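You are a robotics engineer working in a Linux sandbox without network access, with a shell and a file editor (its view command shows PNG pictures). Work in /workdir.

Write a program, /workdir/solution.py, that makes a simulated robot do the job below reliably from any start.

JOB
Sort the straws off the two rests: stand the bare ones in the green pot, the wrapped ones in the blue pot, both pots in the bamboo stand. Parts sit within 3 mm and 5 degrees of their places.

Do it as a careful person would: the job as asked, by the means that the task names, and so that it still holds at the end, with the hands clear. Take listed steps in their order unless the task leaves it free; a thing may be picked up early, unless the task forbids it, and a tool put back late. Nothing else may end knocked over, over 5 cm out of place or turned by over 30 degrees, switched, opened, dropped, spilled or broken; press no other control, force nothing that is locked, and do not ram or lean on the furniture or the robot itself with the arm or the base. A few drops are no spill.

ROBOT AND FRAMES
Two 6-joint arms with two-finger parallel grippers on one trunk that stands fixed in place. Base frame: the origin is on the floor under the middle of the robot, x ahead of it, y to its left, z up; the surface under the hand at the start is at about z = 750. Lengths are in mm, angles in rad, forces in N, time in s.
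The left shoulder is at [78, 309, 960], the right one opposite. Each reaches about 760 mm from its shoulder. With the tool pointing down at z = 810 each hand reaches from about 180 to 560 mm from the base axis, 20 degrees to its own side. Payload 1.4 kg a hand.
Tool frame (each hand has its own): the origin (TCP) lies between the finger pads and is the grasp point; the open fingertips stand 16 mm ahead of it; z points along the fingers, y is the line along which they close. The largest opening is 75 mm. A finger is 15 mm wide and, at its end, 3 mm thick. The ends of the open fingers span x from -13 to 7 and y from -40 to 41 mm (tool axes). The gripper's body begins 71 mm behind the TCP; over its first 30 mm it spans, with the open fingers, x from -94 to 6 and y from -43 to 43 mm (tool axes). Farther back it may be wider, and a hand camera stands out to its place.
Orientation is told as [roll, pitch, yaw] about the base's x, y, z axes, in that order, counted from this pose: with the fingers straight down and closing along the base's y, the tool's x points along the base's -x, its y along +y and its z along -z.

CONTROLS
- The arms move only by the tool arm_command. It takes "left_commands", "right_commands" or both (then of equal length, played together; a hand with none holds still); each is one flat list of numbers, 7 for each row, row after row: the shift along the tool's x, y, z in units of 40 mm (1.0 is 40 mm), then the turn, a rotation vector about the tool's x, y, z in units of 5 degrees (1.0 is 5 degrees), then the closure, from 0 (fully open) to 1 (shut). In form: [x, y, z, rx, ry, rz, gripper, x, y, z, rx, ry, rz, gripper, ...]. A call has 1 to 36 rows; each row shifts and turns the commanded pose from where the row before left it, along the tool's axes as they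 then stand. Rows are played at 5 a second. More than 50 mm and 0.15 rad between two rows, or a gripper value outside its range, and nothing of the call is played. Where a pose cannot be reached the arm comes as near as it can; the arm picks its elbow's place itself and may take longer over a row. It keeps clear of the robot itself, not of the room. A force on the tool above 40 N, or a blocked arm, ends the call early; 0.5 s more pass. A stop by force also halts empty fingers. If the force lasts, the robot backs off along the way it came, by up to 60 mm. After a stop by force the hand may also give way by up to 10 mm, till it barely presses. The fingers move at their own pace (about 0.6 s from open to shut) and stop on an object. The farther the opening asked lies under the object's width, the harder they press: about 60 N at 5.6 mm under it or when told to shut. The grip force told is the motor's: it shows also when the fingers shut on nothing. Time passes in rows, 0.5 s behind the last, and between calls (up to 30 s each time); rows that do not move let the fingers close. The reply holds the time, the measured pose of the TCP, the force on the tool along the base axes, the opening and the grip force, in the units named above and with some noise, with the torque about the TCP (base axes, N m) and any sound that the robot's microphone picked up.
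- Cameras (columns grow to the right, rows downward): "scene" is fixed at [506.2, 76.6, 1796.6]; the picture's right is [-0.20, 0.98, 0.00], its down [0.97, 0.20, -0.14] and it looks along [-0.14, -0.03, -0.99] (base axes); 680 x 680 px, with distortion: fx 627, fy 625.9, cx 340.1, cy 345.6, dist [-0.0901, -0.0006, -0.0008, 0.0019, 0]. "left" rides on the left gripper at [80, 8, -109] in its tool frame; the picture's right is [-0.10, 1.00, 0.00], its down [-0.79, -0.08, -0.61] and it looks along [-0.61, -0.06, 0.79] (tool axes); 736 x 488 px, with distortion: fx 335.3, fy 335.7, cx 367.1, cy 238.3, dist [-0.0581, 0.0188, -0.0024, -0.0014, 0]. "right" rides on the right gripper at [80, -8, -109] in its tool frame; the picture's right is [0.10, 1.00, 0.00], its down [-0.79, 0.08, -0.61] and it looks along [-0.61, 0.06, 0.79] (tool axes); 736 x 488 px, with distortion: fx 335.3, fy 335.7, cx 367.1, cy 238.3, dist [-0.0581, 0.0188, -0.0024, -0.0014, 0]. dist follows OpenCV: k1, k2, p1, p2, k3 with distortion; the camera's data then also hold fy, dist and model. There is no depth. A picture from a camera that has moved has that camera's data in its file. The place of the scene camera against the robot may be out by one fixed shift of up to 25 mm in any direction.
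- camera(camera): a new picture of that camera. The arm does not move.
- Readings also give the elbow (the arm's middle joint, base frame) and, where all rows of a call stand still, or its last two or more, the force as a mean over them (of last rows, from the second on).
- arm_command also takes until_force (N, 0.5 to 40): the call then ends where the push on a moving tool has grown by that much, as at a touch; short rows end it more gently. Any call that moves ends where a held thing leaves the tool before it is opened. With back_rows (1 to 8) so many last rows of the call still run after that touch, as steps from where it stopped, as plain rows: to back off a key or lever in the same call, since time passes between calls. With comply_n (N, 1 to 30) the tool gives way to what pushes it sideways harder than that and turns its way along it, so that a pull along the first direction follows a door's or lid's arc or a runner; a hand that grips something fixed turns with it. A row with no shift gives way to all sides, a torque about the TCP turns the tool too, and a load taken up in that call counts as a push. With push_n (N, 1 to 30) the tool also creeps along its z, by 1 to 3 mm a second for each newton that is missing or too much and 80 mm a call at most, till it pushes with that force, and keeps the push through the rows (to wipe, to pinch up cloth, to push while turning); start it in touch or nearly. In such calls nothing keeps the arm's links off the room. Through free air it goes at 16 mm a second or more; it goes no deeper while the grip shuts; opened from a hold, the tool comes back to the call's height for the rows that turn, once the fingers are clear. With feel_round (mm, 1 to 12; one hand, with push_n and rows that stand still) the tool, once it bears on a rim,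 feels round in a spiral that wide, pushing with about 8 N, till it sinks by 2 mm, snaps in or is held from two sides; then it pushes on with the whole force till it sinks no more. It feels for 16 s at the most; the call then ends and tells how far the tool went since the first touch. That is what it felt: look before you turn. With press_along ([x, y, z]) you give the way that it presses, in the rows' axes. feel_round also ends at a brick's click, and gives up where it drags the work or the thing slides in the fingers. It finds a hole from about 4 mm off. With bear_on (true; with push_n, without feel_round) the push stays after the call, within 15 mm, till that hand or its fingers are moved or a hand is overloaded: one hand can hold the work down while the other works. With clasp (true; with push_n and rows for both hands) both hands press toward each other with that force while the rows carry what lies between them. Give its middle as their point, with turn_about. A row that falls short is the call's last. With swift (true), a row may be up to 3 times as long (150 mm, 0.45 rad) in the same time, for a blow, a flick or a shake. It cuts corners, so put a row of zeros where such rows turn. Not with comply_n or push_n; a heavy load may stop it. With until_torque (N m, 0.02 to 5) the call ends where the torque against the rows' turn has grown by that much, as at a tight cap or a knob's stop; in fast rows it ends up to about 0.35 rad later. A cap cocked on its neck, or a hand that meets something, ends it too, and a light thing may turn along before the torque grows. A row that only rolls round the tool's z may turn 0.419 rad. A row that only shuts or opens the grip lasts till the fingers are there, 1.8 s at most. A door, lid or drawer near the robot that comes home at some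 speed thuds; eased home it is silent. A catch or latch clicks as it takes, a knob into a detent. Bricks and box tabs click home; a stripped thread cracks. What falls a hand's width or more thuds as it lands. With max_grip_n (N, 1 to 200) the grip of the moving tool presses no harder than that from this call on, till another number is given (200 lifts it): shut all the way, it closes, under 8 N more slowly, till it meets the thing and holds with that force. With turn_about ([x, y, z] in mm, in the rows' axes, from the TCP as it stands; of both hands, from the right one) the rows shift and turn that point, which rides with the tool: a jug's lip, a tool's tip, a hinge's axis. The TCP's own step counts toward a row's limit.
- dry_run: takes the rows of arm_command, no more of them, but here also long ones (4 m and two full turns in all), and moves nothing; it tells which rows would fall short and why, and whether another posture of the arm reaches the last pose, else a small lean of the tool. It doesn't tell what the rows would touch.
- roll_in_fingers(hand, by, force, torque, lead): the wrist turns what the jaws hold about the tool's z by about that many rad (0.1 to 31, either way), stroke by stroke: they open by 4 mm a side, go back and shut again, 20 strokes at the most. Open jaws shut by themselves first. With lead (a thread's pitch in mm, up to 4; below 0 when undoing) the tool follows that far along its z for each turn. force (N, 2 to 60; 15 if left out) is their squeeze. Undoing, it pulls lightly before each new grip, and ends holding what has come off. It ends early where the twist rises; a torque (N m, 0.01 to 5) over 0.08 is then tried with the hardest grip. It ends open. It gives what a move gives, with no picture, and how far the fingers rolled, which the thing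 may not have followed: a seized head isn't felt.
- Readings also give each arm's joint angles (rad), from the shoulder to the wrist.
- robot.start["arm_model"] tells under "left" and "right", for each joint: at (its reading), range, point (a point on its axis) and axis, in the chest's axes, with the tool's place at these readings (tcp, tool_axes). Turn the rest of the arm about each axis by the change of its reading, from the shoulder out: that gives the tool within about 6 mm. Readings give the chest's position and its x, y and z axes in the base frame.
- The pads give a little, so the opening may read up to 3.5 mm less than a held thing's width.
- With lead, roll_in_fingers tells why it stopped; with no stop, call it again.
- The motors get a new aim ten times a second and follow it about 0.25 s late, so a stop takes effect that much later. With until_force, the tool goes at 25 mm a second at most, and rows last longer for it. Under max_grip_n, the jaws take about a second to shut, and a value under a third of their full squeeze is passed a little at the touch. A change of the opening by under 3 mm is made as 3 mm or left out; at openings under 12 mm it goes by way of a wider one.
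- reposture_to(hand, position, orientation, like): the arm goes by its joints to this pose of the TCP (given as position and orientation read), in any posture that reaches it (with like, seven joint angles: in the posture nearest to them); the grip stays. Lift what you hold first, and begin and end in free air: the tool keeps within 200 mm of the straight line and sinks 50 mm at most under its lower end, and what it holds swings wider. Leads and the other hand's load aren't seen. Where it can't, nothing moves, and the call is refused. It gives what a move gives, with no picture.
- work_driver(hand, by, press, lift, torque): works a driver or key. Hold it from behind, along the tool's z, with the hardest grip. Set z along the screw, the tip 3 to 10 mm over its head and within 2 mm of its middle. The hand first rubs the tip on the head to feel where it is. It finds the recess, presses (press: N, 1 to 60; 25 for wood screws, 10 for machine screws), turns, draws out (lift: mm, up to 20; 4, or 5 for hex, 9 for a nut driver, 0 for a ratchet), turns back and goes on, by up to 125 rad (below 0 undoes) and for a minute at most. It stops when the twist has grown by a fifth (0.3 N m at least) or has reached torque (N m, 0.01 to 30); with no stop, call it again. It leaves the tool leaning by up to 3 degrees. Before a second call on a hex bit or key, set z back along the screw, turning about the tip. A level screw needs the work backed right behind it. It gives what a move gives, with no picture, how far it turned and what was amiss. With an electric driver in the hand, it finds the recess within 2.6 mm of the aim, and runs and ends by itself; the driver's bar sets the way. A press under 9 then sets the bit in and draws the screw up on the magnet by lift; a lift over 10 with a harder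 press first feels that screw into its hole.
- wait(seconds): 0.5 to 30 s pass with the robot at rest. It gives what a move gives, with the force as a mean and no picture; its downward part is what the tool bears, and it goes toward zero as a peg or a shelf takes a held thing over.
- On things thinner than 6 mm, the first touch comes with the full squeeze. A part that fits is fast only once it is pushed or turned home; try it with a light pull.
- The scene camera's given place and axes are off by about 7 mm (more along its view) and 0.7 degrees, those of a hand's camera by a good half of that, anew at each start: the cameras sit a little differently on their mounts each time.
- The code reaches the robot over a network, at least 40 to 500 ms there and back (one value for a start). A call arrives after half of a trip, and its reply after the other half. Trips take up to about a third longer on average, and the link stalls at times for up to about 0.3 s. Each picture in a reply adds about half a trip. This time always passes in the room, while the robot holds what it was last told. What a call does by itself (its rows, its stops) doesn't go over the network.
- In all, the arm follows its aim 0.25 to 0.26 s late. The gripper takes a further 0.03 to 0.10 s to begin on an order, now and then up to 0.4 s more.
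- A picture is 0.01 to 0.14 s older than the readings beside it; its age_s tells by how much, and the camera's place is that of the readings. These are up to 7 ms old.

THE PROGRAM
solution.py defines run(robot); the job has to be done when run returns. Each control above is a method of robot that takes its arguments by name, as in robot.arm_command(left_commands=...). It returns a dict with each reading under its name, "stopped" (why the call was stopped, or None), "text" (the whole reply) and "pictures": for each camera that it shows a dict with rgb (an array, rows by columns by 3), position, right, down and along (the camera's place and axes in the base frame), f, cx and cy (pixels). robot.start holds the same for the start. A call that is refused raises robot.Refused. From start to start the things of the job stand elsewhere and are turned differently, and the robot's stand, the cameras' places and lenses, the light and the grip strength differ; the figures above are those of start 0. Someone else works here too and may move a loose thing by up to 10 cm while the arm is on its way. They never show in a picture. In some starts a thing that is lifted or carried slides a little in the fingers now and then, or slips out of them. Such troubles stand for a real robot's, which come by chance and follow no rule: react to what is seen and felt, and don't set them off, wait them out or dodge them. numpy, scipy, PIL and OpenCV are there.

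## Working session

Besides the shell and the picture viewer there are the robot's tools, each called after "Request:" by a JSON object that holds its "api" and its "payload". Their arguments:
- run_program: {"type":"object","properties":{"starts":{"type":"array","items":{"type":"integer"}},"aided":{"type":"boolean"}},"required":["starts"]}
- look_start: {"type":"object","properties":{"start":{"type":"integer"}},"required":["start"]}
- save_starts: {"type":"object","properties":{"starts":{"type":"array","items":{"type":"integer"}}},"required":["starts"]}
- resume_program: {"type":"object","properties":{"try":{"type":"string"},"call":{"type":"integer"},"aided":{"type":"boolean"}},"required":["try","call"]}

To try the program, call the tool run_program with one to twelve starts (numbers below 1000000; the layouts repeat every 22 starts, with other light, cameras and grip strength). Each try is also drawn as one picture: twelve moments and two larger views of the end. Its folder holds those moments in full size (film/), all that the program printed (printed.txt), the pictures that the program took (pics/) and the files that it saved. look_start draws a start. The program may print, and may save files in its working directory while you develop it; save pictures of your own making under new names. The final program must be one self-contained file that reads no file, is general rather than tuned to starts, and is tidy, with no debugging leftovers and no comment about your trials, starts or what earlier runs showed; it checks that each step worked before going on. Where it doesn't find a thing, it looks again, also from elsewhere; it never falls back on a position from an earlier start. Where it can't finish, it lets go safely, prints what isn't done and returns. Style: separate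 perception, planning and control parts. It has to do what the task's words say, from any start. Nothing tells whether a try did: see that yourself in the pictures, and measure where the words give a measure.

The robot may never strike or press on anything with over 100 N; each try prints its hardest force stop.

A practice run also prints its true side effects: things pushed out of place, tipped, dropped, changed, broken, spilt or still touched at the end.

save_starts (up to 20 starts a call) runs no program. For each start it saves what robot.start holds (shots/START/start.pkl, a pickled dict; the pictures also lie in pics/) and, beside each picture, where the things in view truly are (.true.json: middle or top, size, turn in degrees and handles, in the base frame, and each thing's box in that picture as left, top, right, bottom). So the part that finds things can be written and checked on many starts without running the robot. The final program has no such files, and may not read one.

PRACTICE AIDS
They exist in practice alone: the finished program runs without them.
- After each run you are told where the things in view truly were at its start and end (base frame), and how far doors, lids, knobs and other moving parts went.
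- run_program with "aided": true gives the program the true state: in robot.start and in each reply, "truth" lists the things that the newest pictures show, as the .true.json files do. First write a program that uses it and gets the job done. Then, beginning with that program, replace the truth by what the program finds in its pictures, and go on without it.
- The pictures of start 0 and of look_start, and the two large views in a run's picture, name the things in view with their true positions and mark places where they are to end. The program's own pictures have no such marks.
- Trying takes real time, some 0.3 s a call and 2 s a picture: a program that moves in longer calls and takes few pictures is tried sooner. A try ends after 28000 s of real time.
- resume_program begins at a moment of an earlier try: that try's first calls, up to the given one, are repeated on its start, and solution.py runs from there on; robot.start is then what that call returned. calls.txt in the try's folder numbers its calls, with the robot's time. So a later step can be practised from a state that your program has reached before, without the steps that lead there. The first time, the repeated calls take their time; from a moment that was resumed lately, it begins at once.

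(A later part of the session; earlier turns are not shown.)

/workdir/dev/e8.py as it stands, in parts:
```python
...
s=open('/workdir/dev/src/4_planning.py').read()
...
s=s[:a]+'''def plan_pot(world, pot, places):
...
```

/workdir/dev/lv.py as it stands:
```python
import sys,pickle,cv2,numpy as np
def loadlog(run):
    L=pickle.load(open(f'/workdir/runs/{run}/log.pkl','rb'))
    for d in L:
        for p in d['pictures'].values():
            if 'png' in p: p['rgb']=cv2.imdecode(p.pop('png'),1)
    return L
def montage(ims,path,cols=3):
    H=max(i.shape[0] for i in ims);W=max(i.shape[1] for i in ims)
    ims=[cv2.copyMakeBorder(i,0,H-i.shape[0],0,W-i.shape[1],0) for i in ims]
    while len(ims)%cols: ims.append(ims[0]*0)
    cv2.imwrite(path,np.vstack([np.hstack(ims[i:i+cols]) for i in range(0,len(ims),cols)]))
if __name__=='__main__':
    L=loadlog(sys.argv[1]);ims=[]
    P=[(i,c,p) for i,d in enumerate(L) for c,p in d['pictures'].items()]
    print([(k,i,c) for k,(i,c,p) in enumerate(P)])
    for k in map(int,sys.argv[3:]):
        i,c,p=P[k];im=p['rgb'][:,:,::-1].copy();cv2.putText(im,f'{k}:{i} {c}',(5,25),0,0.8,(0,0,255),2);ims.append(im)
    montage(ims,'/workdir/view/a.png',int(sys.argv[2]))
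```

Request:
{"api": "run_program", "payload": {"starts": [33,28,35,23,39,42], "aided": true}}

```text
start 33: the program ran to its end; ended at 1716 s after 757 calls; force stops 0; side effects: sort rest left is still touched; picture: runs/009_start33/film.png
truly, at the start (base frame, mm): green paper pot middle [721.0, -92.0, 824.0], turned -155.0 degrees; bare straw middle [522.0, 238.0, 771.0], turned -91.0 degrees; bare straw middle [517.0, 331.0, 771.0], turned -91.0 degrees; bare straw middle [559.0, -223.0, 771.0], turned -88.0 degrees; bare straw middle [562.0, -316.0, 771.0], turned -88.0 degrees; bare straw middle [510.0, 176.0, 771.0], turned -91.0 degrees; bare straw middle [570.0, -254.0, 771.0], turned -88.0 degrees; bare straw middle [508.0, 269.0, 771.0], turned -91.0 degrees; blue paper pot middle [625.0, 57.0, 824.0], turned 56.0 degrees; sleeved straw middle [522.0, 300.0, 772.0], turned -91.0 degrees; sleeved straw middle [578.0, -346.0, 772.0], turned -88.0 degrees; sleeved straw middle [514.0, 207.0, 772.0], turned -91.0 degrees; sleeved straw middle [572.0, -192.0, 772.0], turned -88.0 degrees; sleeved straw middle [571.0, -285.0, 772.0], turned -88.0 degrees; straw rest middle [516.0, 254.0, 761.0], turned -91.0 degrees
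truly, at the end (base frame, mm): green paper pot middle [494.0, -93.0, 832.0], turned -158.0 degrees; bare straw middle [502.0, -75.0, 858.0], turned -116.0 degrees; bare straw middle [517.0, -97.0, 859.0], turned -113.0 degrees; bare straw middle [504.0, -86.0, 858.0], turned -90.0 degrees; bare straw middle [496.0, -80.0, 858.0], turned -84.0 degrees; bare straw middle [508.0, -79.0, 858.0], turned -122.0 degrees; bare straw middle [510.0, -92.0, 857.0], turned -58.0 degrees; bare straw middle [515.0, -106.0, 861.0], turned -127.0 degrees; blue paper pot middle [494.0, 33.0, 832.0], turned 66.0 degrees; sleeved straw middle [471.0, 33.0, 868.0], turned -127.0 degrees; sleeved straw middle [467.0, 22.0, 871.0], turned -133.0 degrees; sleeved straw middle [490.0, 58.0, 870.0], turned -106.0 degrees; sleeved straw middle [484.0, 16.0, 866.0], turned 171.0 degrees; sleeved straw middle [489.0, 10.0, 868.0], turned -52.0 degrees; straw rest middle [167.0, 540.0, 993.0], turned 56.0 degrees
Trouble: there is no place for the wrapped straw
Trouble: there is no place for the wrapped straw
Trouble: a wrapped straw was out of reach
Trouble: a wrapped straw was out of reach
Trouble: a wrapped straw was out of reach
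Trouble: the rest is not where it was
Trouble: the rest cannot be found
Trouble: the rest cannot be found
Trouble: the rest cannot be found
Trouble: there is no place for the bare straw
Trouble: the rest cannot be found
Trouble: there is no place for the bare straw
Trouble: the rest cannot be found
Trouble: the rest cannot be found
Trouble: there is no place for the bare straw
Not done: a wrapped straw is not in its pot; a bare straw is not in its pot; a bare straw is not in its pot; the result could not be checked.

start 28: the program ran to its end; ended at 1207 s after 571 calls; force stops 0; side effects: none; picture: runs/009_start28/film.png
truly, at the start (base frame, mm): green paper pot middle [631.0, -262.0, 824.0], turned 39.0 degrees; bare straw middle [483.0, 135.0, 771.0], turned -92.0 degrees; bare straw middle [480.0, 228.0, 771.0], turned -92.0 degrees; bare straw middle [487.0, -414.0, 771.0], turned -71.0 degrees; bare straw middle [517.0, -502.0, 771.0], turned -71.0 degrees; bare straw middle [470.0, 74.0, 771.0], turned -92.0 degrees; bare straw middle [507.0, -441.0, 771.0], turned -71.0 degrees; bare straw middle [470.0, 167.0, 771.0], turned -92.0 degrees; blue paper pot middle [734.0, -99.0, 824.0], turned 34.0 degrees; sleeved straw middle [484.0, 197.0, 772.0], turned -92.0 degrees; sleeved straw middle [541.0, -527.0, 772.0], turned -71.0 degrees; sleeved straw middle [474.0, 104.0, 772.0], turned -92.0 degrees; sleeved straw middle [491.0, -380.0, 772.0], turned -71.0 degrees; sleeved straw middle [517.0, -470.0, 772.0], turned -71.0 degrees; straw rest middle [509.0, -456.0, 761.0], turned -71.0 degrees; straw rest middle [477.0, 151.0, 761.0], turned -92.0 degrees
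truly, at the end (base frame, mm): green paper pot middle [495.0, -192.0, 832.0], turned 22.0 degrees; bare straw middle [509.0, -171.0, 861.0], turned -155.0 degrees; bare straw middle [520.0, -190.0, 861.0], turned -163.0 degrees; bare straw middle [502.0, -212.0, 858.0], turned -117.0 degrees; bare straw middle [507.0, -199.0, 856.0], turned -82.0 degrees; bare straw middle [512.0, -177.0, 860.0], turned -160.0 degrees; bare straw middle [507.0, -206.0, 858.0], turned -119.0 degrees; bare straw middle [512.0, -187.0, 858.0], turned -165.0 degrees; blue paper pot middle [494.0, -68.0, 832.0], turned 12.0 degrees; sleeved straw middle [484.0, -48.0, 868.0], turned -145.0 degrees; sleeved straw middle [541.0, -527.0, 772.0], turned -71.0 degrees; sleeved straw middle [481.0, -84.0, 867.0], turned -142.0 degrees; sleeved straw middle [469.0, -79.0, 871.0], turned -87.0 degrees; sleeved straw middle [469.0, -70.0, 870.0], turned -99.0 degrees; straw rest middle [509.0, -456.0, 761.0], turned -71.0 degrees
Trouble: a wrapped straw cannot be grasped
Trouble: a wrapped straw cannot be grasped
Trouble: a wrapped straw was out of reach
Trouble: a wrapped straw was out of reach
Trouble: a wrapped straw was out of reach
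Trouble: a wrapped straw was out of reach
Not done: a wrapped straw is not in its pot; a wrapped straw is not in its pot.

start 35: the program ran to its end; ended at 766 s after 342 calls; force stops 0; side effects: none; picture: runs/009_start35/film.png
truly, at the start (base frame, mm): green paper pot middle [704.0, -136.0, 824.0], turned -8.0 degrees; bare straw middle [529.0, 234.0, 771.0], turned -90.0 degrees; bare straw middle [523.0, 327.0, 771.0], turned -90.0 degrees; bare straw middle [543.0, -290.0, 771.0], turned -100.0 degrees; bare straw middle [528.0, -382.0, 771.0], turned -100.0 degrees; bare straw middle [518.0, 172.0, 771.0], turned -90.0 degrees; bare straw middle [548.0, -322.0, 771.0], turned -100.0 degrees; bare straw middle [515.0, 265.0, 771.0], turned -90.0 degrees; blue paper pot middle [692.0, 9.0, 824.0], turned 85.0 degrees; sleeved straw middle [528.0, 296.0, 772.0], turned -90.0 degrees; sleeved straw middle [537.0, -415.0, 772.0], turned -100.0 degrees; sleeved straw middle [521.0, 203.0, 772.0], turned -90.0 degrees; sleeved straw middle [563.0, -262.0, 772.0], turned -100.0 degrees; sleeved straw middle [543.0, -353.0, 772.0], turned -100.0 degrees; straw rest middle [523.0, 250.0, 761.0], turned -90.0 degrees; straw rest middle [543.0, -337.0, 761.0], turned -100.0 degrees
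truly, at the end (base frame, mm): green paper pot middle [496.0, -92.0, 832.0], turned -14.0 degrees; bare straw middle [502.0, -110.0, 860.0], turned -128.0 degrees; bare straw middle [511.0, -71.0, 860.0], turned -130.0 degrees; bare straw middle [505.0, -96.0, 858.0], turned -78.0 degrees; bare straw middle [512.0, -84.0, 857.0], turned -87.0 degrees; bare straw middle [510.0, -103.0, 858.0], turned -123.0 degrees; bare straw middle [509.0, -90.0, 857.0], turned -64.0 degrees; bare straw middle [519.0, -96.0, 860.0], turned -138.0 degrees; blue paper pot middle [692.0, 9.0, 824.0], turned 85.0 degrees; sleeved straw middle [682.0, 32.0, 862.0], turned -115.0 degrees; sleeved straw middle [706.0, 28.0, 859.0], turned -62.0 degrees; sleeved straw middle [676.0, 20.0, 858.0], turned -124.0 degrees; sleeved straw middle [683.0, 17.0, 862.0], turned -77.0 degrees; sleeved straw middle [686.0, 24.0, 860.0], turned -74.0 degrees; bamboo stand middle [495.0, -30.0, 765.0], turned -90.0 degrees; straw rest middle [543.0, -337.0, 761.0], turned -100.0 degrees
Trouble: there is no place for the bare straw
Trouble: there is no place for the bare straw
Trouble: there is no place for the bare straw
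Trouble: there is no place for the wrapped straw
Trouble: the right arm has no free way
Trouble: the right arm has no free way
Trouble: the right arm has no free way
Trouble: the right arm has no free way
Trouble: the right arm has no free way
Not done: the blue pot is not in the stand; the result could not be checked.

start 23: the program ran to its end; ended at 688 s after 325 calls; force stops 0; side effects: none; picture: runs/009_start23/film.png
truly, at the start (base frame, mm): green paper pot middle [686.0, -57.0, 824.0], turned 60.0 degrees; bare straw middle [424.0, 193.0, 771.0], turned -89.0 degrees; bare straw middle [416.0, 286.0, 771.0], turned -89.0 degrees; bare straw middle [471.0, -308.0, 771.0], turned -75.0 degrees; bare straw middle [495.0, -397.0, 771.0], turned -75.0 degrees; bare straw middle [415.0, 131.0, 772.0], turned -89.0 degrees; bare straw middle [488.0, -335.0, 771.0], turned -75.0 degrees; bare straw middle [409.0, 224.0, 771.0], turned -89.0 degrees; blue paper pot middle [633.0, 74.0, 824.0], turned 47.0 degrees; sleeved straw middle [422.0, 255.0, 772.0], turned -89.0 degrees; sleeved straw middle [517.0, -423.0, 772.0], turned -75.0 degrees; sleeved straw middle [417.0, 162.0, 772.0], turned -89.0 degrees; sleeved straw middle [477.0, -274.0, 772.0], turned -75.0 degrees; sleeved straw middle [497.0, -365.0, 772.0], turned -75.0 degrees; straw rest middle [417.0, 208.0, 761.0], turned -89.0 degrees; straw rest middle [490.0, -351.0, 761.0], turned -75.0 degrees
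truly, at the end (base frame, mm): green paper pot middle [446.0, -92.0, 832.0], turned 61.0 degrees; bare straw middle [435.0, -112.0, 859.0], turned -146.0 degrees; bare straw middle [457.0, -108.0, 857.0], turned -108.0 degrees; bare straw middle [467.0, -85.0, 860.0], turned -67.0 degrees; bare straw middle [455.0, -76.0, 858.0], turned -69.0 degrees; bare straw middle [442.0, -68.0, 860.0], turned -123.0 degrees; bare straw middle [458.0, -82.0, 856.0], turned -74.0 degrees; bare straw middle [430.0, -106.0, 858.0], turned -119.0 degrees; blue paper pot middle [444.0, 33.0, 832.0], turned 49.0 degrees; sleeved straw middle [458.0, 24.0, 866.0], turned -119.0 degrees; sleeved straw middle [466.0, 28.0, 867.0], turned -54.0 degrees; sleeved straw middle [456.0, 16.0, 866.0], turned -109.0 degrees; sleeved straw middle [466.0, 36.0, 868.0], turned -57.0 degrees; sleeved straw middle [465.0, 47.0, 869.0], turned -55.0 degrees; straw rest middle [490.0, -351.0, 761.0], turned -75.0 degrees
Done.

start 39: the program ran to its end; ended at 1093 s after 454 calls; force stops 0; side effects: none; picture: runs/009_start39/film.png
truly, at the start (base frame, mm): green paper pot middle [606.0, -198.0, 824.0], turned 68.0 degrees; bare straw middle [529.0, 94.0, 771.0], turned -89.0 degrees; bare straw middle [521.0, 187.0, 771.0], turned -89.0 degrees; bare straw middle [453.0, -393.0, 771.0], turned -69.0 degrees; bare straw middle [486.0, -479.0, 771.0], turned -69.0 degrees; bare straw middle [520.0, 32.0, 772.0], turned -89.0 degrees; bare straw middle [473.0, -418.0, 771.0], turned -69.0 degrees; bare straw middle [514.0, 125.0, 771.0], turned -89.0 degrees; blue paper pot middle [642.0, -85.0, 824.0], turned 3.0 degrees; sleeved straw middle [527.0, 156.0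, 772.0], turned -89.0 degrees; sleeved straw middle [511.0, -503.0, 772.0], turned -69.0 degrees; sleeved straw middle [522.0, 63.0, 772.0], turned -89.0 degrees; sleeved straw middle [455.0, -358.0, 772.0], turned -69.0 degrees; sleeved straw middle [484.0, -447.0, 772.0], turned -69.0 degrees; straw rest middle [476.0, -433.0, 761.0], turned -69.0 degrees; straw rest middle [523.0, 109.0, 761.0], turned -89.0 degrees
truly, at the end (base frame, mm): green paper pot middle [445.0, -193.0, 832.0], turned 7.0 degrees; bare straw middle [493.0, 316.0, 753.0], turned -88.0 degrees; bare straw middle [462.0, -195.0, 857.0], turned 165.0 degrees; bare straw middle [456.0, -213.0, 860.0], turned -134.0 degrees; bare straw middle [455.0, -205.0, 856.0], turned -155.0 degrees; bare straw middle [455.0, -198.0, 857.0], turned 159.0 degrees; bare straw middle [467.0, -190.0, 858.0], turned -150.0 degrees; bare straw middle [479.0, 277.0, 753.0], turned -93.0 degrees; blue paper pot middle [642.0, -85.0, 824.0], turned 3.0 degrees; sleeved straw middle [658.0, -80.0, 859.0], turned -121.0 degrees; sleeved straw middle [652.0, -73.0, 862.0], turned -121.0 degrees; sleeved straw middle [645.0, -71.0, 860.0], turned -132.0 degrees; sleeved straw middle [666.0, -79.0, 862.0], turned -60.0 degrees; sleeved straw middle [651.0, -66.0, 858.0], turned -93.0 degrees; bamboo stand middle [445.0, -130.0, 765.0], turned -90.0 degrees; straw rest middle [476.0, -434.0, 761.0], turned -69.0 degrees
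Trouble: the bare straw is not where it was
Trouble: the bare straw is not where it was
Trouble: the bare straw is not where it was
Trouble: the right arm has no free way
Trouble: the right arm has no free way
Trouble: the right arm has no free way
Trouble: the right arm has no free way
Trouble: the right arm has no free way
Not done: a bare straw is not in its pot; a bare straw is not in its pot; the blue pot is not in the stand; the result could not be checked.

start 42: the program ran to its end; ended at 931 s after 368 calls; force stops 0; side effects: none; picture: runs/009_start42/film.png
truly, at the start (base frame, mm): green paper pot middle [623.0, -221.0, 824.0], turned -164.0 degrees; bare straw middle [494.0, 133.0, 771.0], turned -85.0 degrees; bare straw middle [481.0, 225.0, 771.0], turned -85.0 degrees; bare straw middle [453.0, -403.0, 771.0], turned -99.0 degrees; bare straw middle [438.0, -494.0, 771.0], turned -99.0 degrees; bare straw middle [489.0, 70.0, 771.0], turned -85.0 degrees; bare straw middle [458.0, -435.0, 771.0], turned -99.0 degrees; bare straw middle [478.0, 163.0, 771.0], turned -85.0 degrees; blue paper pot middle [616.0, -109.0, 824.0], turned 1.0 degrees; sleeved straw middle [489.0, 195.0, 772.0], turned -85.0 degrees; sleeved straw middle [448.0, -527.0, 772.0], turned -99.0 degrees; sleeved straw middle [489.0, 101.0, 772.0], turned -85.0 degrees; sleeved straw middle [472.0, -374.0, 772.0], turned -99.0 degrees; sleeved straw middle [453.0, -465.0, 772.0], turned -99.0 degrees; straw rest middle [487.0, 148.0, 761.0], turned -85.0 degrees; straw rest middle [453.0, -450.0, 761.0], turned -99.0 degrees
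truly, at the end (base frame, mm): green paper pot middle [445.0, -192.0, 832.0], turned 177.0 degrees; bare straw middle [458.0, -203.0, 857.0], turned -137.0 degrees; bare straw middle [481.0, 225.0, 771.0], turned -85.0 degrees; bare straw middle [468.0, -184.0, 860.0], turned -90.0 degrees; bare straw middle [465.0, -200.0, 859.0], turned -70.0 degrees; bare straw middle [457.0, -196.0, 858.0], turned -145.0 degrees; bare straw middle [455.0, -209.0, 858.0], turned -87.0 degrees; bare straw middle [467.0, -192.0, 859.0], turned -140.0 degrees; blue paper pot middle [444.0, -67.0, 832.0], turned -7.0 degrees; sleeved straw middle [460.0, -88.0, 870.0], turned -133.0 degrees; sleeved straw middle [458.0, -72.0, 869.0], turned -75.0 degrees; sleeved straw middle [465.0, -71.0, 866.0], turned -139.0 degrees; sleeved straw middle [457.0, -80.0, 868.0], turned -78.0 degrees; sleeved straw middle [460.0, -57.0, 866.0], turned -82.0 degrees; straw rest middle [453.0, -450.0, 761.0], turned -99.0 degrees
Trouble: the grasp of a bare straw failed
Trouble: the bare straw is not where it was
Trouble: the bare straw is not where it was
Trouble: the bare straw is not where it was
Trouble: the bare straw is not where it was
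Trouble: the bare straw is not where it was
Trouble: the bare straw is not where it was
Not done: a bare straw is not in its pot.
```

```bash
cd /workdir/runs; cat > ../dev/s.sh <<'E'
#!/bin/bash
# s.sh run from to : log lines between two call numbers
awk -v a=$2 -v b=$3 '{for(i=1;i<=3;i++) if($i ~ /^[0-9]+$/){n=$i;break}} n>=a && n<=b' /workdir/runs/$1/dev.txt | sed 's/array//g' | cut -c1-${4:-190}
E
chmod +x ../dev/s.sh; ../dev/s.sh 009_start42 0 370
```

```text
  found stand [ 453.7 -135.5  750. ]
  found rest [ 464.9 -456.3  750. ]
  found rest [492.  108.8 750. ]
  found pot [ 628.8 -226.5  750. ]
  found pot [ 619.6 -114.5  750. ]
POT 33 green pot right [ 566.7 -228.   750. ]
  36 right green_pot=1.00 true-est [-2.8 -7.  -0.2] tilt 0/0.0
  38 right green_pot=0.98 true-est [-2.8 -6.9 -0.2] tilt 0/0.0
  shut 42 65.1 2.3
  47 left *green_pot=1.00 stand=1.00 true-est [-2.9 -6.8 -0. ] tilt 1/0.5
  51 left *green_pot=1.00 stand=1.00 true-est [-3.5 -6.6  0.3] tilt 1/0.2
  54 left stand=1.00 *green_pot=1.00 true-est [-4.1 -6.6 -0.6] tilt 1/0.3
  57 right green_pot=0.97 true-est [-3.6 -6.6 -0.3] tilt 0/0.1
  58 left green_pot=0.96 true-est [-3.8 -6.7 -0.3] tilt 0/0.2
  placed [0.1 0.7 0.1]
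SORT 59 right bare straw drop 38  t=17
  62 right rest=1.00 bare_straw=1.00 true-est [-11.5  -4.4  -0.3] tilt 90/90.0
  shut 66 6.7 9.3
  70 left *bare_straw=0.96 green_pot=0.99 lean 10.1 true-est [-4.  -7.2 -5.5] tilt 6/6.2 true-est [-3.8 -6.4 -0.2] tilt 0/0.2
  73 left *bare_straw=1.00 green_pot=0.99 lean 10.4 true-est [-4.8 -5.8 -5.7] tilt 6/6.5 true-est [-3.9 -6.4 -0.2] tilt 0/0.2
SORT 75 right bare straw drop 38  t=19
  77 right rest=0.94 bare_straw=1.00 true-est [-2.3 -5.4 -0.4] tilt 90/90.0
  shut 81 6.7 8.6
  85 left *bare_straw=0.92 green_pot=0.99 lean 9.9 true-est [-2.4 -6.9  4.8] tilt 7/6.6 true-est [-4.  -6.2 -0.2] tilt 0/0.2
  88 left *bare_straw=1.00 green_pot=0.97 lean 10.1 true-est [-3.2 -4.8  4.4] tilt 6/5.8 true-est [-4.  -6.2 -0.2] tilt 0/0.2
SORT 90 right bare straw drop 44  t=21
  92 right rest=1.00 bare_straw=0.96 true-est [-13.3  -3.7  -0.5] tilt 90/90.0
  shut 100 6.7 6.8
  104 left *bare_straw=0.92 green_pot=0.96 lean 9.8 true-est [-4.  -6.8 -5.6] tilt 6/5.9 true-est [-3.7 -6.6 -0.3] tilt 0/0.2
  107 left *bare_straw=1.00 green_pot=0.95 lean 10.0 true-est [-4.9 -4.7 -5.5] tilt 6/6.3 true-est [-3.8 -6.5 -0.3] tilt 0/0.2
SORT 109 left bare straw drop 44  t=22
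  112 left rest=0.63 bare_straw=0.13 bare_straw=0.96 true-est [-7.5 -6.3 -0.6] tilt 90/90.0
  shut 116 6.7 8.7
  120 right *bare_straw=0.86 bare_straw=0.32 green_pot=0.94 lean 10.0 true-est [-0.2 -4.4 -6.1] tilt 1/0.5 true-est [-3.1 -6.6 -0.3] tilt 0/0.1
  123 right *bare_straw=0.67 bare_straw=0.27 green_pot=0.90 lean 9.0 true-est [-3.3 -5.2 -5.6] tilt 1/0.5 true-est [-3.  -6.7 -0.3] tilt 0/0.1
SORT 125 left bare straw drop 50  t=24
  127 left rest=0.58 bare_straw=0.11 bare_straw=1.00 true-est [ 5.7 -5.5 -0.5] tilt 90/90.0
  shut 131 6.4 8.1
  135 right *bare_straw=0.91 bare_straw=0.27 green_pot=0.89 lean 14.6 true-est [-2.8 -6.2  5.2] tilt 0/0.9 true-est [-3.3 -6.7 -0.3] tilt 0/0.1
  138 right *bare_straw=0.75 bare_straw=0.23 green_pot=0.88 lean 14.1 true-est [-3.5 -6.9  6.3] tilt 1/0.1 true-est [-3.5 -6.8 -0.3] tilt 0/0.1
SORT 140 left bare straw drop 56  t=27
  142 left rest=0.67 bare_straw=0.00 bare_straw=1.00 true-est [-4.4 -6.5 -0.6] tilt 90/90.0
  shut 146 6.7 8.3
  150 right *bare_straw=0.91 bare_straw=0.05 green_pot=0.89 lean 20.8 true-est [-2.5 -6.2 -4.9] tilt 1/0.7 true-est [-3.2 -6.6 -0.3] tilt 0/0.1
  153 right *bare_straw=0.71 bare_straw=0.05 green_pot=0.86 lean 21.2 true-est [-2.2 -4.9 -4.4] tilt 1/0.8 true-est [-3.3 -6.6 -0.3] tilt 0/0.1
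SORT 155 left bare straw drop 56  t=33
  158 left rest=0.69 bare_straw=0.00 true-est [-15.4 178.   -1. ] tilt 90/90.0
  shut 169 5.1 0.1
TROUBLE 169 the grasp of a bare straw failed
RECOVER 169
STOCK 171
  cands False [('1.3', ([ 506., -142.])), ('0.9', ([ 416., -336.])), ('0.7', ([406., 232.]))]
  cands True [('1.6', ([506., 250.])), ('0.1', ([566., 158.])), ('0.0', ([ 454., -528.]))]
  stock 6 {False: 0, True: 0}
SORT 174 left bare straw drop 68  t=39
  177 left rest=0.57 bare_straw=0.00 true-est [  4.7 178.6  -1. ] tilt 90/90.0
TROUBLE 178 the bare straw is not where it was
RECOVER 178
STOCK 178
  cands False [('0.7', ([570., 486.])), ('0.6', ([386., -62.])), ('0.6', ([488., 292.]))]
  cands True [('0.1', ([444., 244.])), ('0.0', ([418., 154.])), ('0.0', ([ 454., -528.]))]
  stock 6 {False: 0, True: 0}
SORT 181 left bare straw drop 68  t=44
  184 left rest=0.57 bare_straw=0.00 true-est [  4.8 178.3  -1. ] tilt 90/90.0
TROUBLE 185 the bare straw is not where it was
RECOVER 185
STOCK 185
  cands False [('0.7', ([680., 352.])), ('0.5', ([858., 138.])), ('0.5', ([594., 270.]))]
  cands True [('0.0', ([586., 260.])), ('0.0', ([426., 144.])), ('0.0', ([550., 158.]))]
  stock 6 {False: 0, True: 0}
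SORT 188 left bare straw drop 68  t=50
  191 left rest=0.57 bare_straw=0.00 true-est [  5.  178.2  -1. ] tilt 90/90.0
TROUBLE 192 the bare straw is not where it was
RECOVER 192
RECOVER 194
STOCK 194
  cands False [('0.8', ([898., 152.])), ('0.7', ([418., 482.])), ('0.6', ([ 882., -432.]))]
  cands True [('0.1', ([362., 236.])), ('0.1', ([596., 254.])), ('0.0', ([556., 160.]))]
  stock 6 {False: 0, True: 0}
SORT 195 left wrapped straw drop 50  t=56
  198 left rest=0.66 bare_straw=0.06 wrapped_straw=1.00 true-est [ 6.1 -6.  -0.4] tilt 90/89.9
  shut 202 7.1 4.8
  206 right *wrapped_straw=0.83 blue_pot=1.00 bare_straw=0.00 lean 13.2 true-est [-0.2 -6.9 -0.9] tilt 10/9.7 true-est [-2.4 -7.6 -0.2] tilt 0/0.0
  209 right *wrapped_straw=0.94 blue_pot=1.00 bare_straw=0.00 lean 13.0 true-est [-1.6 -6.9  2.7] tilt 6/5.6 true-est [-2.4 -7.6 -0.2] tilt 0/0.0
SORT 211 left wrapped straw drop 62  t=58
  213 left rest=0.59 bare_straw=0.00 wrapped_straw=1.00 true-est [-2.  -7.1 -0.6] tilt 90/90.0
  shut 220 6.4 29.6
  224 right *wrapped_straw=0.89 blue_pot=0.97 bare_straw=0.05 lean 14.8 true-est [-1.6 -6.8  4.3] tilt 0/0.2 true-est [-2.5 -7.7 -0.2] tilt 0/0.0
  227 right *wrapped_straw=0.94 blue_pot=1.00 bare_straw=0.05 lean 14.9 true-est [-2.2 -7.5  5.3] tilt 0/0.2 true-est [-2.5 -7.7 -0.2] tilt 0/0.0
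SORT 229 right wrapped straw drop 44  t=60
  232 right rest=0.93 wrapped_straw=1.00 true-est [ 3.4 -6.7 -0.7] tilt 90/90.0
  shut 236 6.4 33.7
  241 left *wrapped_straw=0.67 blue_pot=0.93 lean 8.9 true-est [ 0.7 -7.9  1.2] tilt 7/5.7 true-est [-2.  -8.  -0.2] tilt 0/0.0
  244 left *wrapped_straw=0.94 blue_pot=0.90 lean 8.6 true-est [-5.3 -6.8  0.3] tilt 7/5.3 true-est [-1.8 -8.1 -0.2] tilt 0/0.0
SORT 246 right wrapped straw drop 50  t=64
  248 right rest=0.83 wrapped_straw=1.00 true-est [-3.  -6.7 -0.6] tilt 90/89.9
  shut 252 6.7 25.0
  256 left *wrapped_straw=0.65 blue_pot=0.91 lean 10.3 true-est [-1.5 -8.4  0.6] tilt 7/7.0 true-est [-1.8 -8.1 -0.2] tilt 0/0.0
  259 left *wrapped_straw=0.81 blue_pot=0.90 lean 10.2 true-est [-4.  -7.4  0.2] tilt 5/5.7 true-est [-1.7 -8.  -0.2] tilt 0/0.0
SORT 261 right wrapped straw drop 56  t=66
  263 right rest=0.67 wrapped_straw=1.00 true-est [ 1.6 -7.3 -0.4] tilt 90/90.0
  shut 268 7.1 9.1
  272 left *wrapped_straw=0.65 blue_pot=0.86 lean 14.8 true-est [-1.7 -7.6 -1.4] tilt 1/0.5 true-est [-1.8 -8.  -0.2] tilt 0/0.0
  275 left *wrapped_straw=1.00 blue_pot=0.86 lean 15.0 true-est [-1.9 -7.4 -1.7] tilt 0/0.1 true-est [-1.8 -8.  -0.2] tilt 0/0.0
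STOCK 277
  cands False [('0.8', ([430., 244.])), ('0.7', ([764.,  84.])), ('0.7', ([576., 348.]))]
  cands True [('0.2', ([560., 164.])), ('0.1', ([580., 260.])), ('0.0', ([416., 200.]))]
  stock 1 {False: 0, True: 0}
POT 280 green pot right [ 447.3 -186.6  758. ]
  283 right bare_straw=0.13 green_pot=1.00 true-est [-2.5 -7.2 -0.3] tilt 0/0.1
  285 right green_pot=0.98 true-est [-2.5 -7.2 -0.2] tilt 0/0.1
  shut 289 64.2 3.2
  294 left stand=0.99 bare_straw=0.08 *green_pot=0.80 true-est [-2.7 -6.2  0.7] tilt 0/0.4
  297 left stand=0.99 bare_straw=0.00 *green_pot=0.80 true-est [-2.5 -6.5  0. ] tilt 0/0.2
  300 left stand=0.99 bare_straw=0.08 *green_pot=0.80 true-est [-2.8 -5.8 -0. ] tilt 1/0.7
  303 left stand=0.99 *green_pot=0.77 true-est [-2.9 -6.1 -0.4] tilt 0/0.3
  306 right bare_straw=0.09 green_pot=1.00 true-est [-2.9 -5.6 -0.5] tilt 0/0.1
  307 left green_pot=0.88 true-est [-3.  -5.7 -0.5] tilt 0/0.2
  placed [0.8 0.3 0.3]
POT 308 blue pot left [446.1 -61.8 758. ]
  311 left blue_pot=1.00 true-est [-1.7 -7.9 -0.2] tilt 0/0.0
  313 left blue_pot=1.00 true-est [-1.6 -7.9 -0.2] tilt 0/0.0
  shut 320 64.6 3.6
  325 right stand=1.00 *blue_pot=0.88 bare_straw=0.00 true-est [-0.5 -5.8  1. ] tilt 1/1.4
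  329 right stand=1.00 *blue_pot=0.88 rest=0.39 true-est [-0.8 -5.9  0.9] tilt 1/0.1
  334 right stand=1.00 *blue_pot=0.93 rest=0.38 true-est [-1.3 -6.2  0.3] tilt 1/0.3
  339 right stand=1.00 *blue_pot=0.95 rest=0.43 true-est [-1.7 -6.1 -0.6] tilt 1/0.3
  343 left blue_pot=1.00 true-est [-1.1 -4.7 -0.4] tilt 0/0.2
  344 right rest=0.39 blue_pot=0.90 true-est [-0.7 -5.2 -0.4] tilt 0/0.2
  placed [-1.   0.1  0.2]
STOCK 346
  cands False [('0.7', ([898., 346.])), ('0.7', ([ 336., -482.])), ('0.7', ([584., 476.]))]
  cands True [('0.2', ([532., 254.])), ('0.0', ([552., 136.])), ('0.0', ([424., 122.]))]
  stock 1 {False: 0, True: 0}
SORT 349 left bare straw drop 44 relay t=96
  352 left rest=0.46 bare_straw=0.00 true-est [  6.7 178.   -1. ] tilt 90/90.0
TROUBLE 353 the bare straw is not where it was
RECOVER 353
STOCK 353
  cands False [('0.7', ([898., 324.])), ('0.6', ([706., 130.])), ('0.6', ([ 454., -546.]))]
  cands True [('0.0', ([548., 164.])), ('0.0', ([424., 144.])), ('0.0', ([594., 258.]))]
  stock 1 {False: 0, True: 0}
SORT 356 left bare straw drop 68  t=102
  358 left rest=0.40 bare_straw=0.00 true-est [  6.8 178.   -1. ] tilt 90/90.0
TROUBLE 359 the bare straw is not where it was
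RECOVER 359
STOCK 359
  cands False [('0.7', ([470., 484.])), ('0.6', ([ 386., -254.])), ('0.5', ([488., 466.]))]
  cands True [('0.1', ([374., 234.])), ('0.0', ([552., 136.])), ('0.0', ([416., 150.]))]
  stock 1 {False: 0, True: 0}
SORT 361 left bare straw drop 68  t=107
  363 left rest=0.41 bare_straw=0.00 true-est [  6.9 178.1  -1. ] tilt 90/90.0
TROUBLE 364 the bare straw is not where it was
RECOVER 364
RECOVER 365
STOCK 365
  cands False [('0.8', ([468., 328.])), ('0.6', ([498., 272.])), ('0.6', ([712., 118.]))]
  cands True [('0.2', ([426., 240.])), ('0.0', ([550., 154.])), ('0.0', ([414., 144.]))]
  stock 1 {False: 0, True: 0}
STOCK 366
  cands False [('0.7', ([538., 364.])), ('0.7', ([840., 324.])), ('0.6', ([732., 272.]))]
  cands True [('0.2', ([540., 250.])), ('0.0', ([416., 120.])), ('0.0', ([428., 122.]))]
  stock 1 {False: 0, True: 0}
STOCK 367
  cands False [('0.6', ([890., 250.])), ('0.6', ([602., 486.])), ('0.5', ([622., 270.]))]
  cands True [('0.1', ([410., 238.])), ('0.0', ([416., 150.])), ('0.0', ([ 698., -618.]))]
  stock 1 {False: 0, True: 0}
RECOVER 368
cpu 124 calls 368
```

```bash
cd /workdir; ls; ls dev dev/src; wc -l dev/src/*; cat dev/s.sh; cat dev/harness.py; cat dev/lib.py
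```

```text
dev
pics
runs
shots
solution.py
start0
view
dev:
ba.py
base.py
build.py
chk.py
e.py
e1.py
e2.py
e3.py
e4.py
e5.py
e6.py
e7.py
e8.py
e9.py
ed.py
em.py
em2.py
ff.py
fz.py
geo.py
harness.py
kin0.py
lib.py
lv.py
mont.py
res1.pkl
res2.pkl
s.sh
src
src_v1
t1.py
t10.py
t10b.py
t11.py
t12.py
t2.py
t3.py
t4.py
t5.py
t6.py
t7.py
t8.py
t9.py
trk.py
v.py
x1.py
z.py

dev/src:
1_geometry.py
2_models.py
3_perception.py
4_planning.py
5_control.py
6_task.py
   188 dev/src/1_geometry.py
   278 dev/src/2_models.py
   519 dev/src/3_perception.py
   439 dev/src/4_planning.py
   107 dev/src/5_control.py
   529 dev/src/6_task.py
  2060 total
#!/bin/bash
# s.sh run from to : log lines between two call numbers
awk -v a=$2 -v b=$3 '{for(i=1;i<=3;i++) if($i ~ /^[0-9]+$/){n=$i;break}} n>=a && n<=b' /workdir/runs/$1/dev.txt | sed 's/array//g' | cut -c1-${4:-190}
import pickle,sys,traceback,time,copy
np.set_printoptions(precision=1,suppress=True,linewidth=170)
LOG=open('dev.txt','w')
def log(*a): print(*a,file=LOG,flush=True)
LIMIT=900
class Tap:
    def __init__(s,robot):
        s.r=robot;s.start=robot.start;s.Refused=robot.Refused;s.log=[];s.truth=None;s.job=None;s.rec('start',{},robot.start)
    def rec(s,name,args,r):
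        d={k:v for k,v in r.items() if k!='pictures'};d['pictures']={}
        for c,p in r.get('pictures',{}).items():
            p=dict(p);p['png']=cv2.imencode('.png',p.pop('rgb'))[1];d['pictures'][c]=p
        d['call']=name;d['args']=args;s.log.append(d)
        if s.job and r.get('pictures'): d['world']=dump(s.job.world)
        if 'truth' in r and r['pictures']: s.truth=r['truth']+(s.log[-2].get('truth',[]) if len(s.log)>1 and s.log[-2]['pictures'] else [])
        extra=[l for l in r['text'].split('\n') if not l.startswith(('left_','right_','clock','chest','truth','left joints','right joints','hardest press','stops so far')) and l.strip()]
        if name=='arm_command' and (extra or r['stopped']): log('   #',len(s.log)-1,r['stopped'],extra)
    def __getattr__(s,name):
        def f(**a):
            if len(s.log)>LIMIT: raise RuntimeError('call limit')
            r=getattr(s.r,name)(**a);s.rec(name,a,r);return r
        return f
def dump(w):
    B=list(w.bodies)
    return dict(cov=w.covariance.copy(),bodies=[(type(b).__name__,{k:(B.index(v) if k=='parent' and v in B else [x.wrapped for x in v] if k=='straws' else copy.copy(v)) for k,v in vars(b).items() if k!='parts'}) for b in B])
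def wrap(cls,name,before=None,after=None):
    f=getattr(cls,name)
    def g(s,*a,**k):
        if before: before(s,*a,**k)
        r=f(s,*a,**k)
        if after: after(s,r,*a,**k)
        return r
    setattr(cls,name,g)
_run=run
def run(robot):
    tap=Tap(robot);N=lambda:len(tap.log)-1
    def near(b,T=None):
        T=T or tap.truth
        if not T: return ''
        c=apply(b.pose,[0,0,74.2]) if isinstance(b,Pot) else b.place
        k='paper pot' if isinstance(b,Pot) else 'sleeved' if b.wrapped else 'bare'
        t=min([x for x in T if k in x['name']],key=lambda x:np.linalg.norm(x['centre']-c),default=None)
        return '' if t is None else 'true-est %s tilt %d/%.1f'%(t['centre']-c,min(t['tilt'],180-t['tilt']),np.arccos(min(1,abs(b.axis[2])))/DEG)
    def looked(s,sh,needed):
        held=[t for t in s.world.things() if isinstance(t.parent,Hand)]
        show=[t for t in sh if t in needed or t in held or sh[t]<FOUND]
        log(' ',N(),*tap.log[-1]['pictures'],' '.join('%s%s=%.2f'%('*'*(t in held),t.name.replace(' ','_'),sh[t]) for t in show),*[('lean %.1f '%(footward(t.state)[1]/DEG) if isinstance(t,Straw) and t in held else '')+near(t) for t in held+[t for t in needed if isinstance(t,(Pot,Straw))]])
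    wrap(Job,'__init__',after=lambda s,r,*a:setattr(tap,'job',s))
    wrap(Crew,'verify',before=looked)
    wrap(Job,'sort',before=lambda s,m,p:log('SORT',N(),m.hand.name,m.straw.name,'drop',m.drop,'relay'*bool(m.berth),'t=%.0f'%time.process_time()))
    wrap(Arm,'shut',after=lambda s,r,*a:log('  shut',N(),s.hand.opening,tap.log[-1][s.name+'_finger_force']))
    wrap(Job,'move_pot',before=lambda s,m:log('POT',N(),m.pot.name,m.hand.name,m.place),after=lambda s,r,m:log('  placed',apply(m.pot.pose,[0,0,74.2])-[0,0,74.2]-min([m.place] if m.place[2]<754 else s.world.all(Stand)[0].holes(),key=lambda h:np.linalg.norm(h-m.place))))
    wrap(Crew,'take_stock',before=lambda s:log('STOCK',N()),after=lambda s,r:log('  stock',len(s.world.all(Straw)),s.lost))
    wrap(Crew,'confirm',after=lambda s,r,st:log('  stray',N(),st.name,st.place,r,near(st)))
    wrap(Crew,'find',after=lambda s,r,t,v:log('  found',t.name,t.place))
    wrap(Job,'free_hands',before=lambda s:log('RECOVER',N()))
    _T=Trouble.__init__
    Trouble.__init__=lambda s,m:(_T(s,m),log('TROUBLE',N(),m))[0]
    sc=Baseline.strays
    def sc2(*a):
        r=list(sc(*a));log('  cands',a[3],[('%.1f'%x,t.place[:2].round()) for x,t in r]);return r
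    Baseline.strays=sc2
    if 'inject' in globals(): inject(tap)
    try: _run(tap)
    except Exception: log(traceback.format_exc());print(traceback.format_exc()[-600:])
    finally:
        log('cpu %.0f calls %d'%(time.process_time(),N()));pickle.dump(tap.log,open('log.pkl','wb'))
import sys,glob,pickle,json,time
sys.path.insert(0,'/workdir/dev')
for f in sorted(glob.glob('/workdir/dev/src/*.py')): exec(compile(open(f).read(),f,'exec'))
np.set_printoptions(precision=2,suppress=True,linewidth=170)
from lv import montage,loadlog
def load(s): return pickle.load(open(f'/workdir/shots/{s}/start.pkl','rb'))
from trk import truth
def draw(world,view,bodies=None):
    im=np.clip(view.lens['rgb'],0,255).astype(np.uint8)[:,:,::-1].copy()
    o=Outline(world,view,bodies or world.things());d,f=world._nearest_edges(view,o,np.full(len(o.pixels),3.))
    for p,g in zip(o.pixels,f&(abs(d)<1.3)): cv2.circle(im,tuple((p*8).astype(int)),9,(0,255,0) if g else (0,0,255),-1,cv2.LINE_AA,3)
    return im
STANDS={0:(445,20),4:(395,-80),5:(495,-30),6:(495,-130),9:(445,-30),10:(495,-80),11:(495,-30),13:(495,-30),16:(445,20),17:(445,-130),21:(445,-30)}
RESTS={7:[(412,225,-90)],10:[(562,-325,-95)],11:[(565,-270,-95)],12:[(410,190,-90)],18:[(490,190,-90)],19:[(385,180,-90)],20:[(480,150,-90)]}
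def trueworld(s):
    d=load(s);w=World(d);tr=truth(s%22)
    for h in w.hands.values(): h.joints=solve_joints(h.side,tool_pose([200,h.side*540,1000],h.side*60*DEG,10*DEG),NO_ERROR)
    if 'stand' not in tr: tr['stand']=('stand',np.r_[STANDS[s%22],-np.pi/2],None)
    for x,y,a in RESTS.get(s%22,[]): tr['restL' if y>0 else 'restR']=('rest',np.array([x,y,a*DEG]),None)
    for k,(kind,p,ex) in tr.items():
        T=shift(p[0],p[1],TABLE)@turn('z',p[2])
        b=w.add({'stand':Stand,'rest':Rest}.get(kind,Pot)(k,T),ON_TABLE)
        if kind=='rest':
            for u,c in zip(Rest.NOTCHES,'bwbbwb' if k=='restL' else 'wbwbbw'): w.add(Straw(c=='w',shift(u,0,Rest.STRAW_HEIGHT)@turn('x',np.pi/2),b),ON_TABLE)
        if kind in('green','blue'): b.colour=GREEN if kind=='green' else BLUE
    return w
def undump(d):
    w=World.__new__(World);w.covariance=d['cov'].copy();w.random=np.random.default_rng(0);w.bodies=[]
    for k,v in d['bodies']:
        b=Straw(v['wrapped'],None) if k=='Straw' else globals()[k].__new__(globals()[k]);vars(b).update(v);w.bodies.append(b)
    for b in w.bodies:
        if isinstance(b.parent,int): b.parent=w.bodies[b.parent]
        if isinstance(b,Pot): b.straws=[Straw(x,None) for x in b.straws]
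    w.hands={b.name:b for b in w.bodies if isinstance(b,Hand)}
    w.cameras={b.name.split()[0]:b for b in w.bodies if type(b) is Body}
    return w
def at(L,i):
    w=undump(L[i]['world']);c,p=next(iter(L[i]['pictures'].items()));return w,View(p,w.cameras[c])
```

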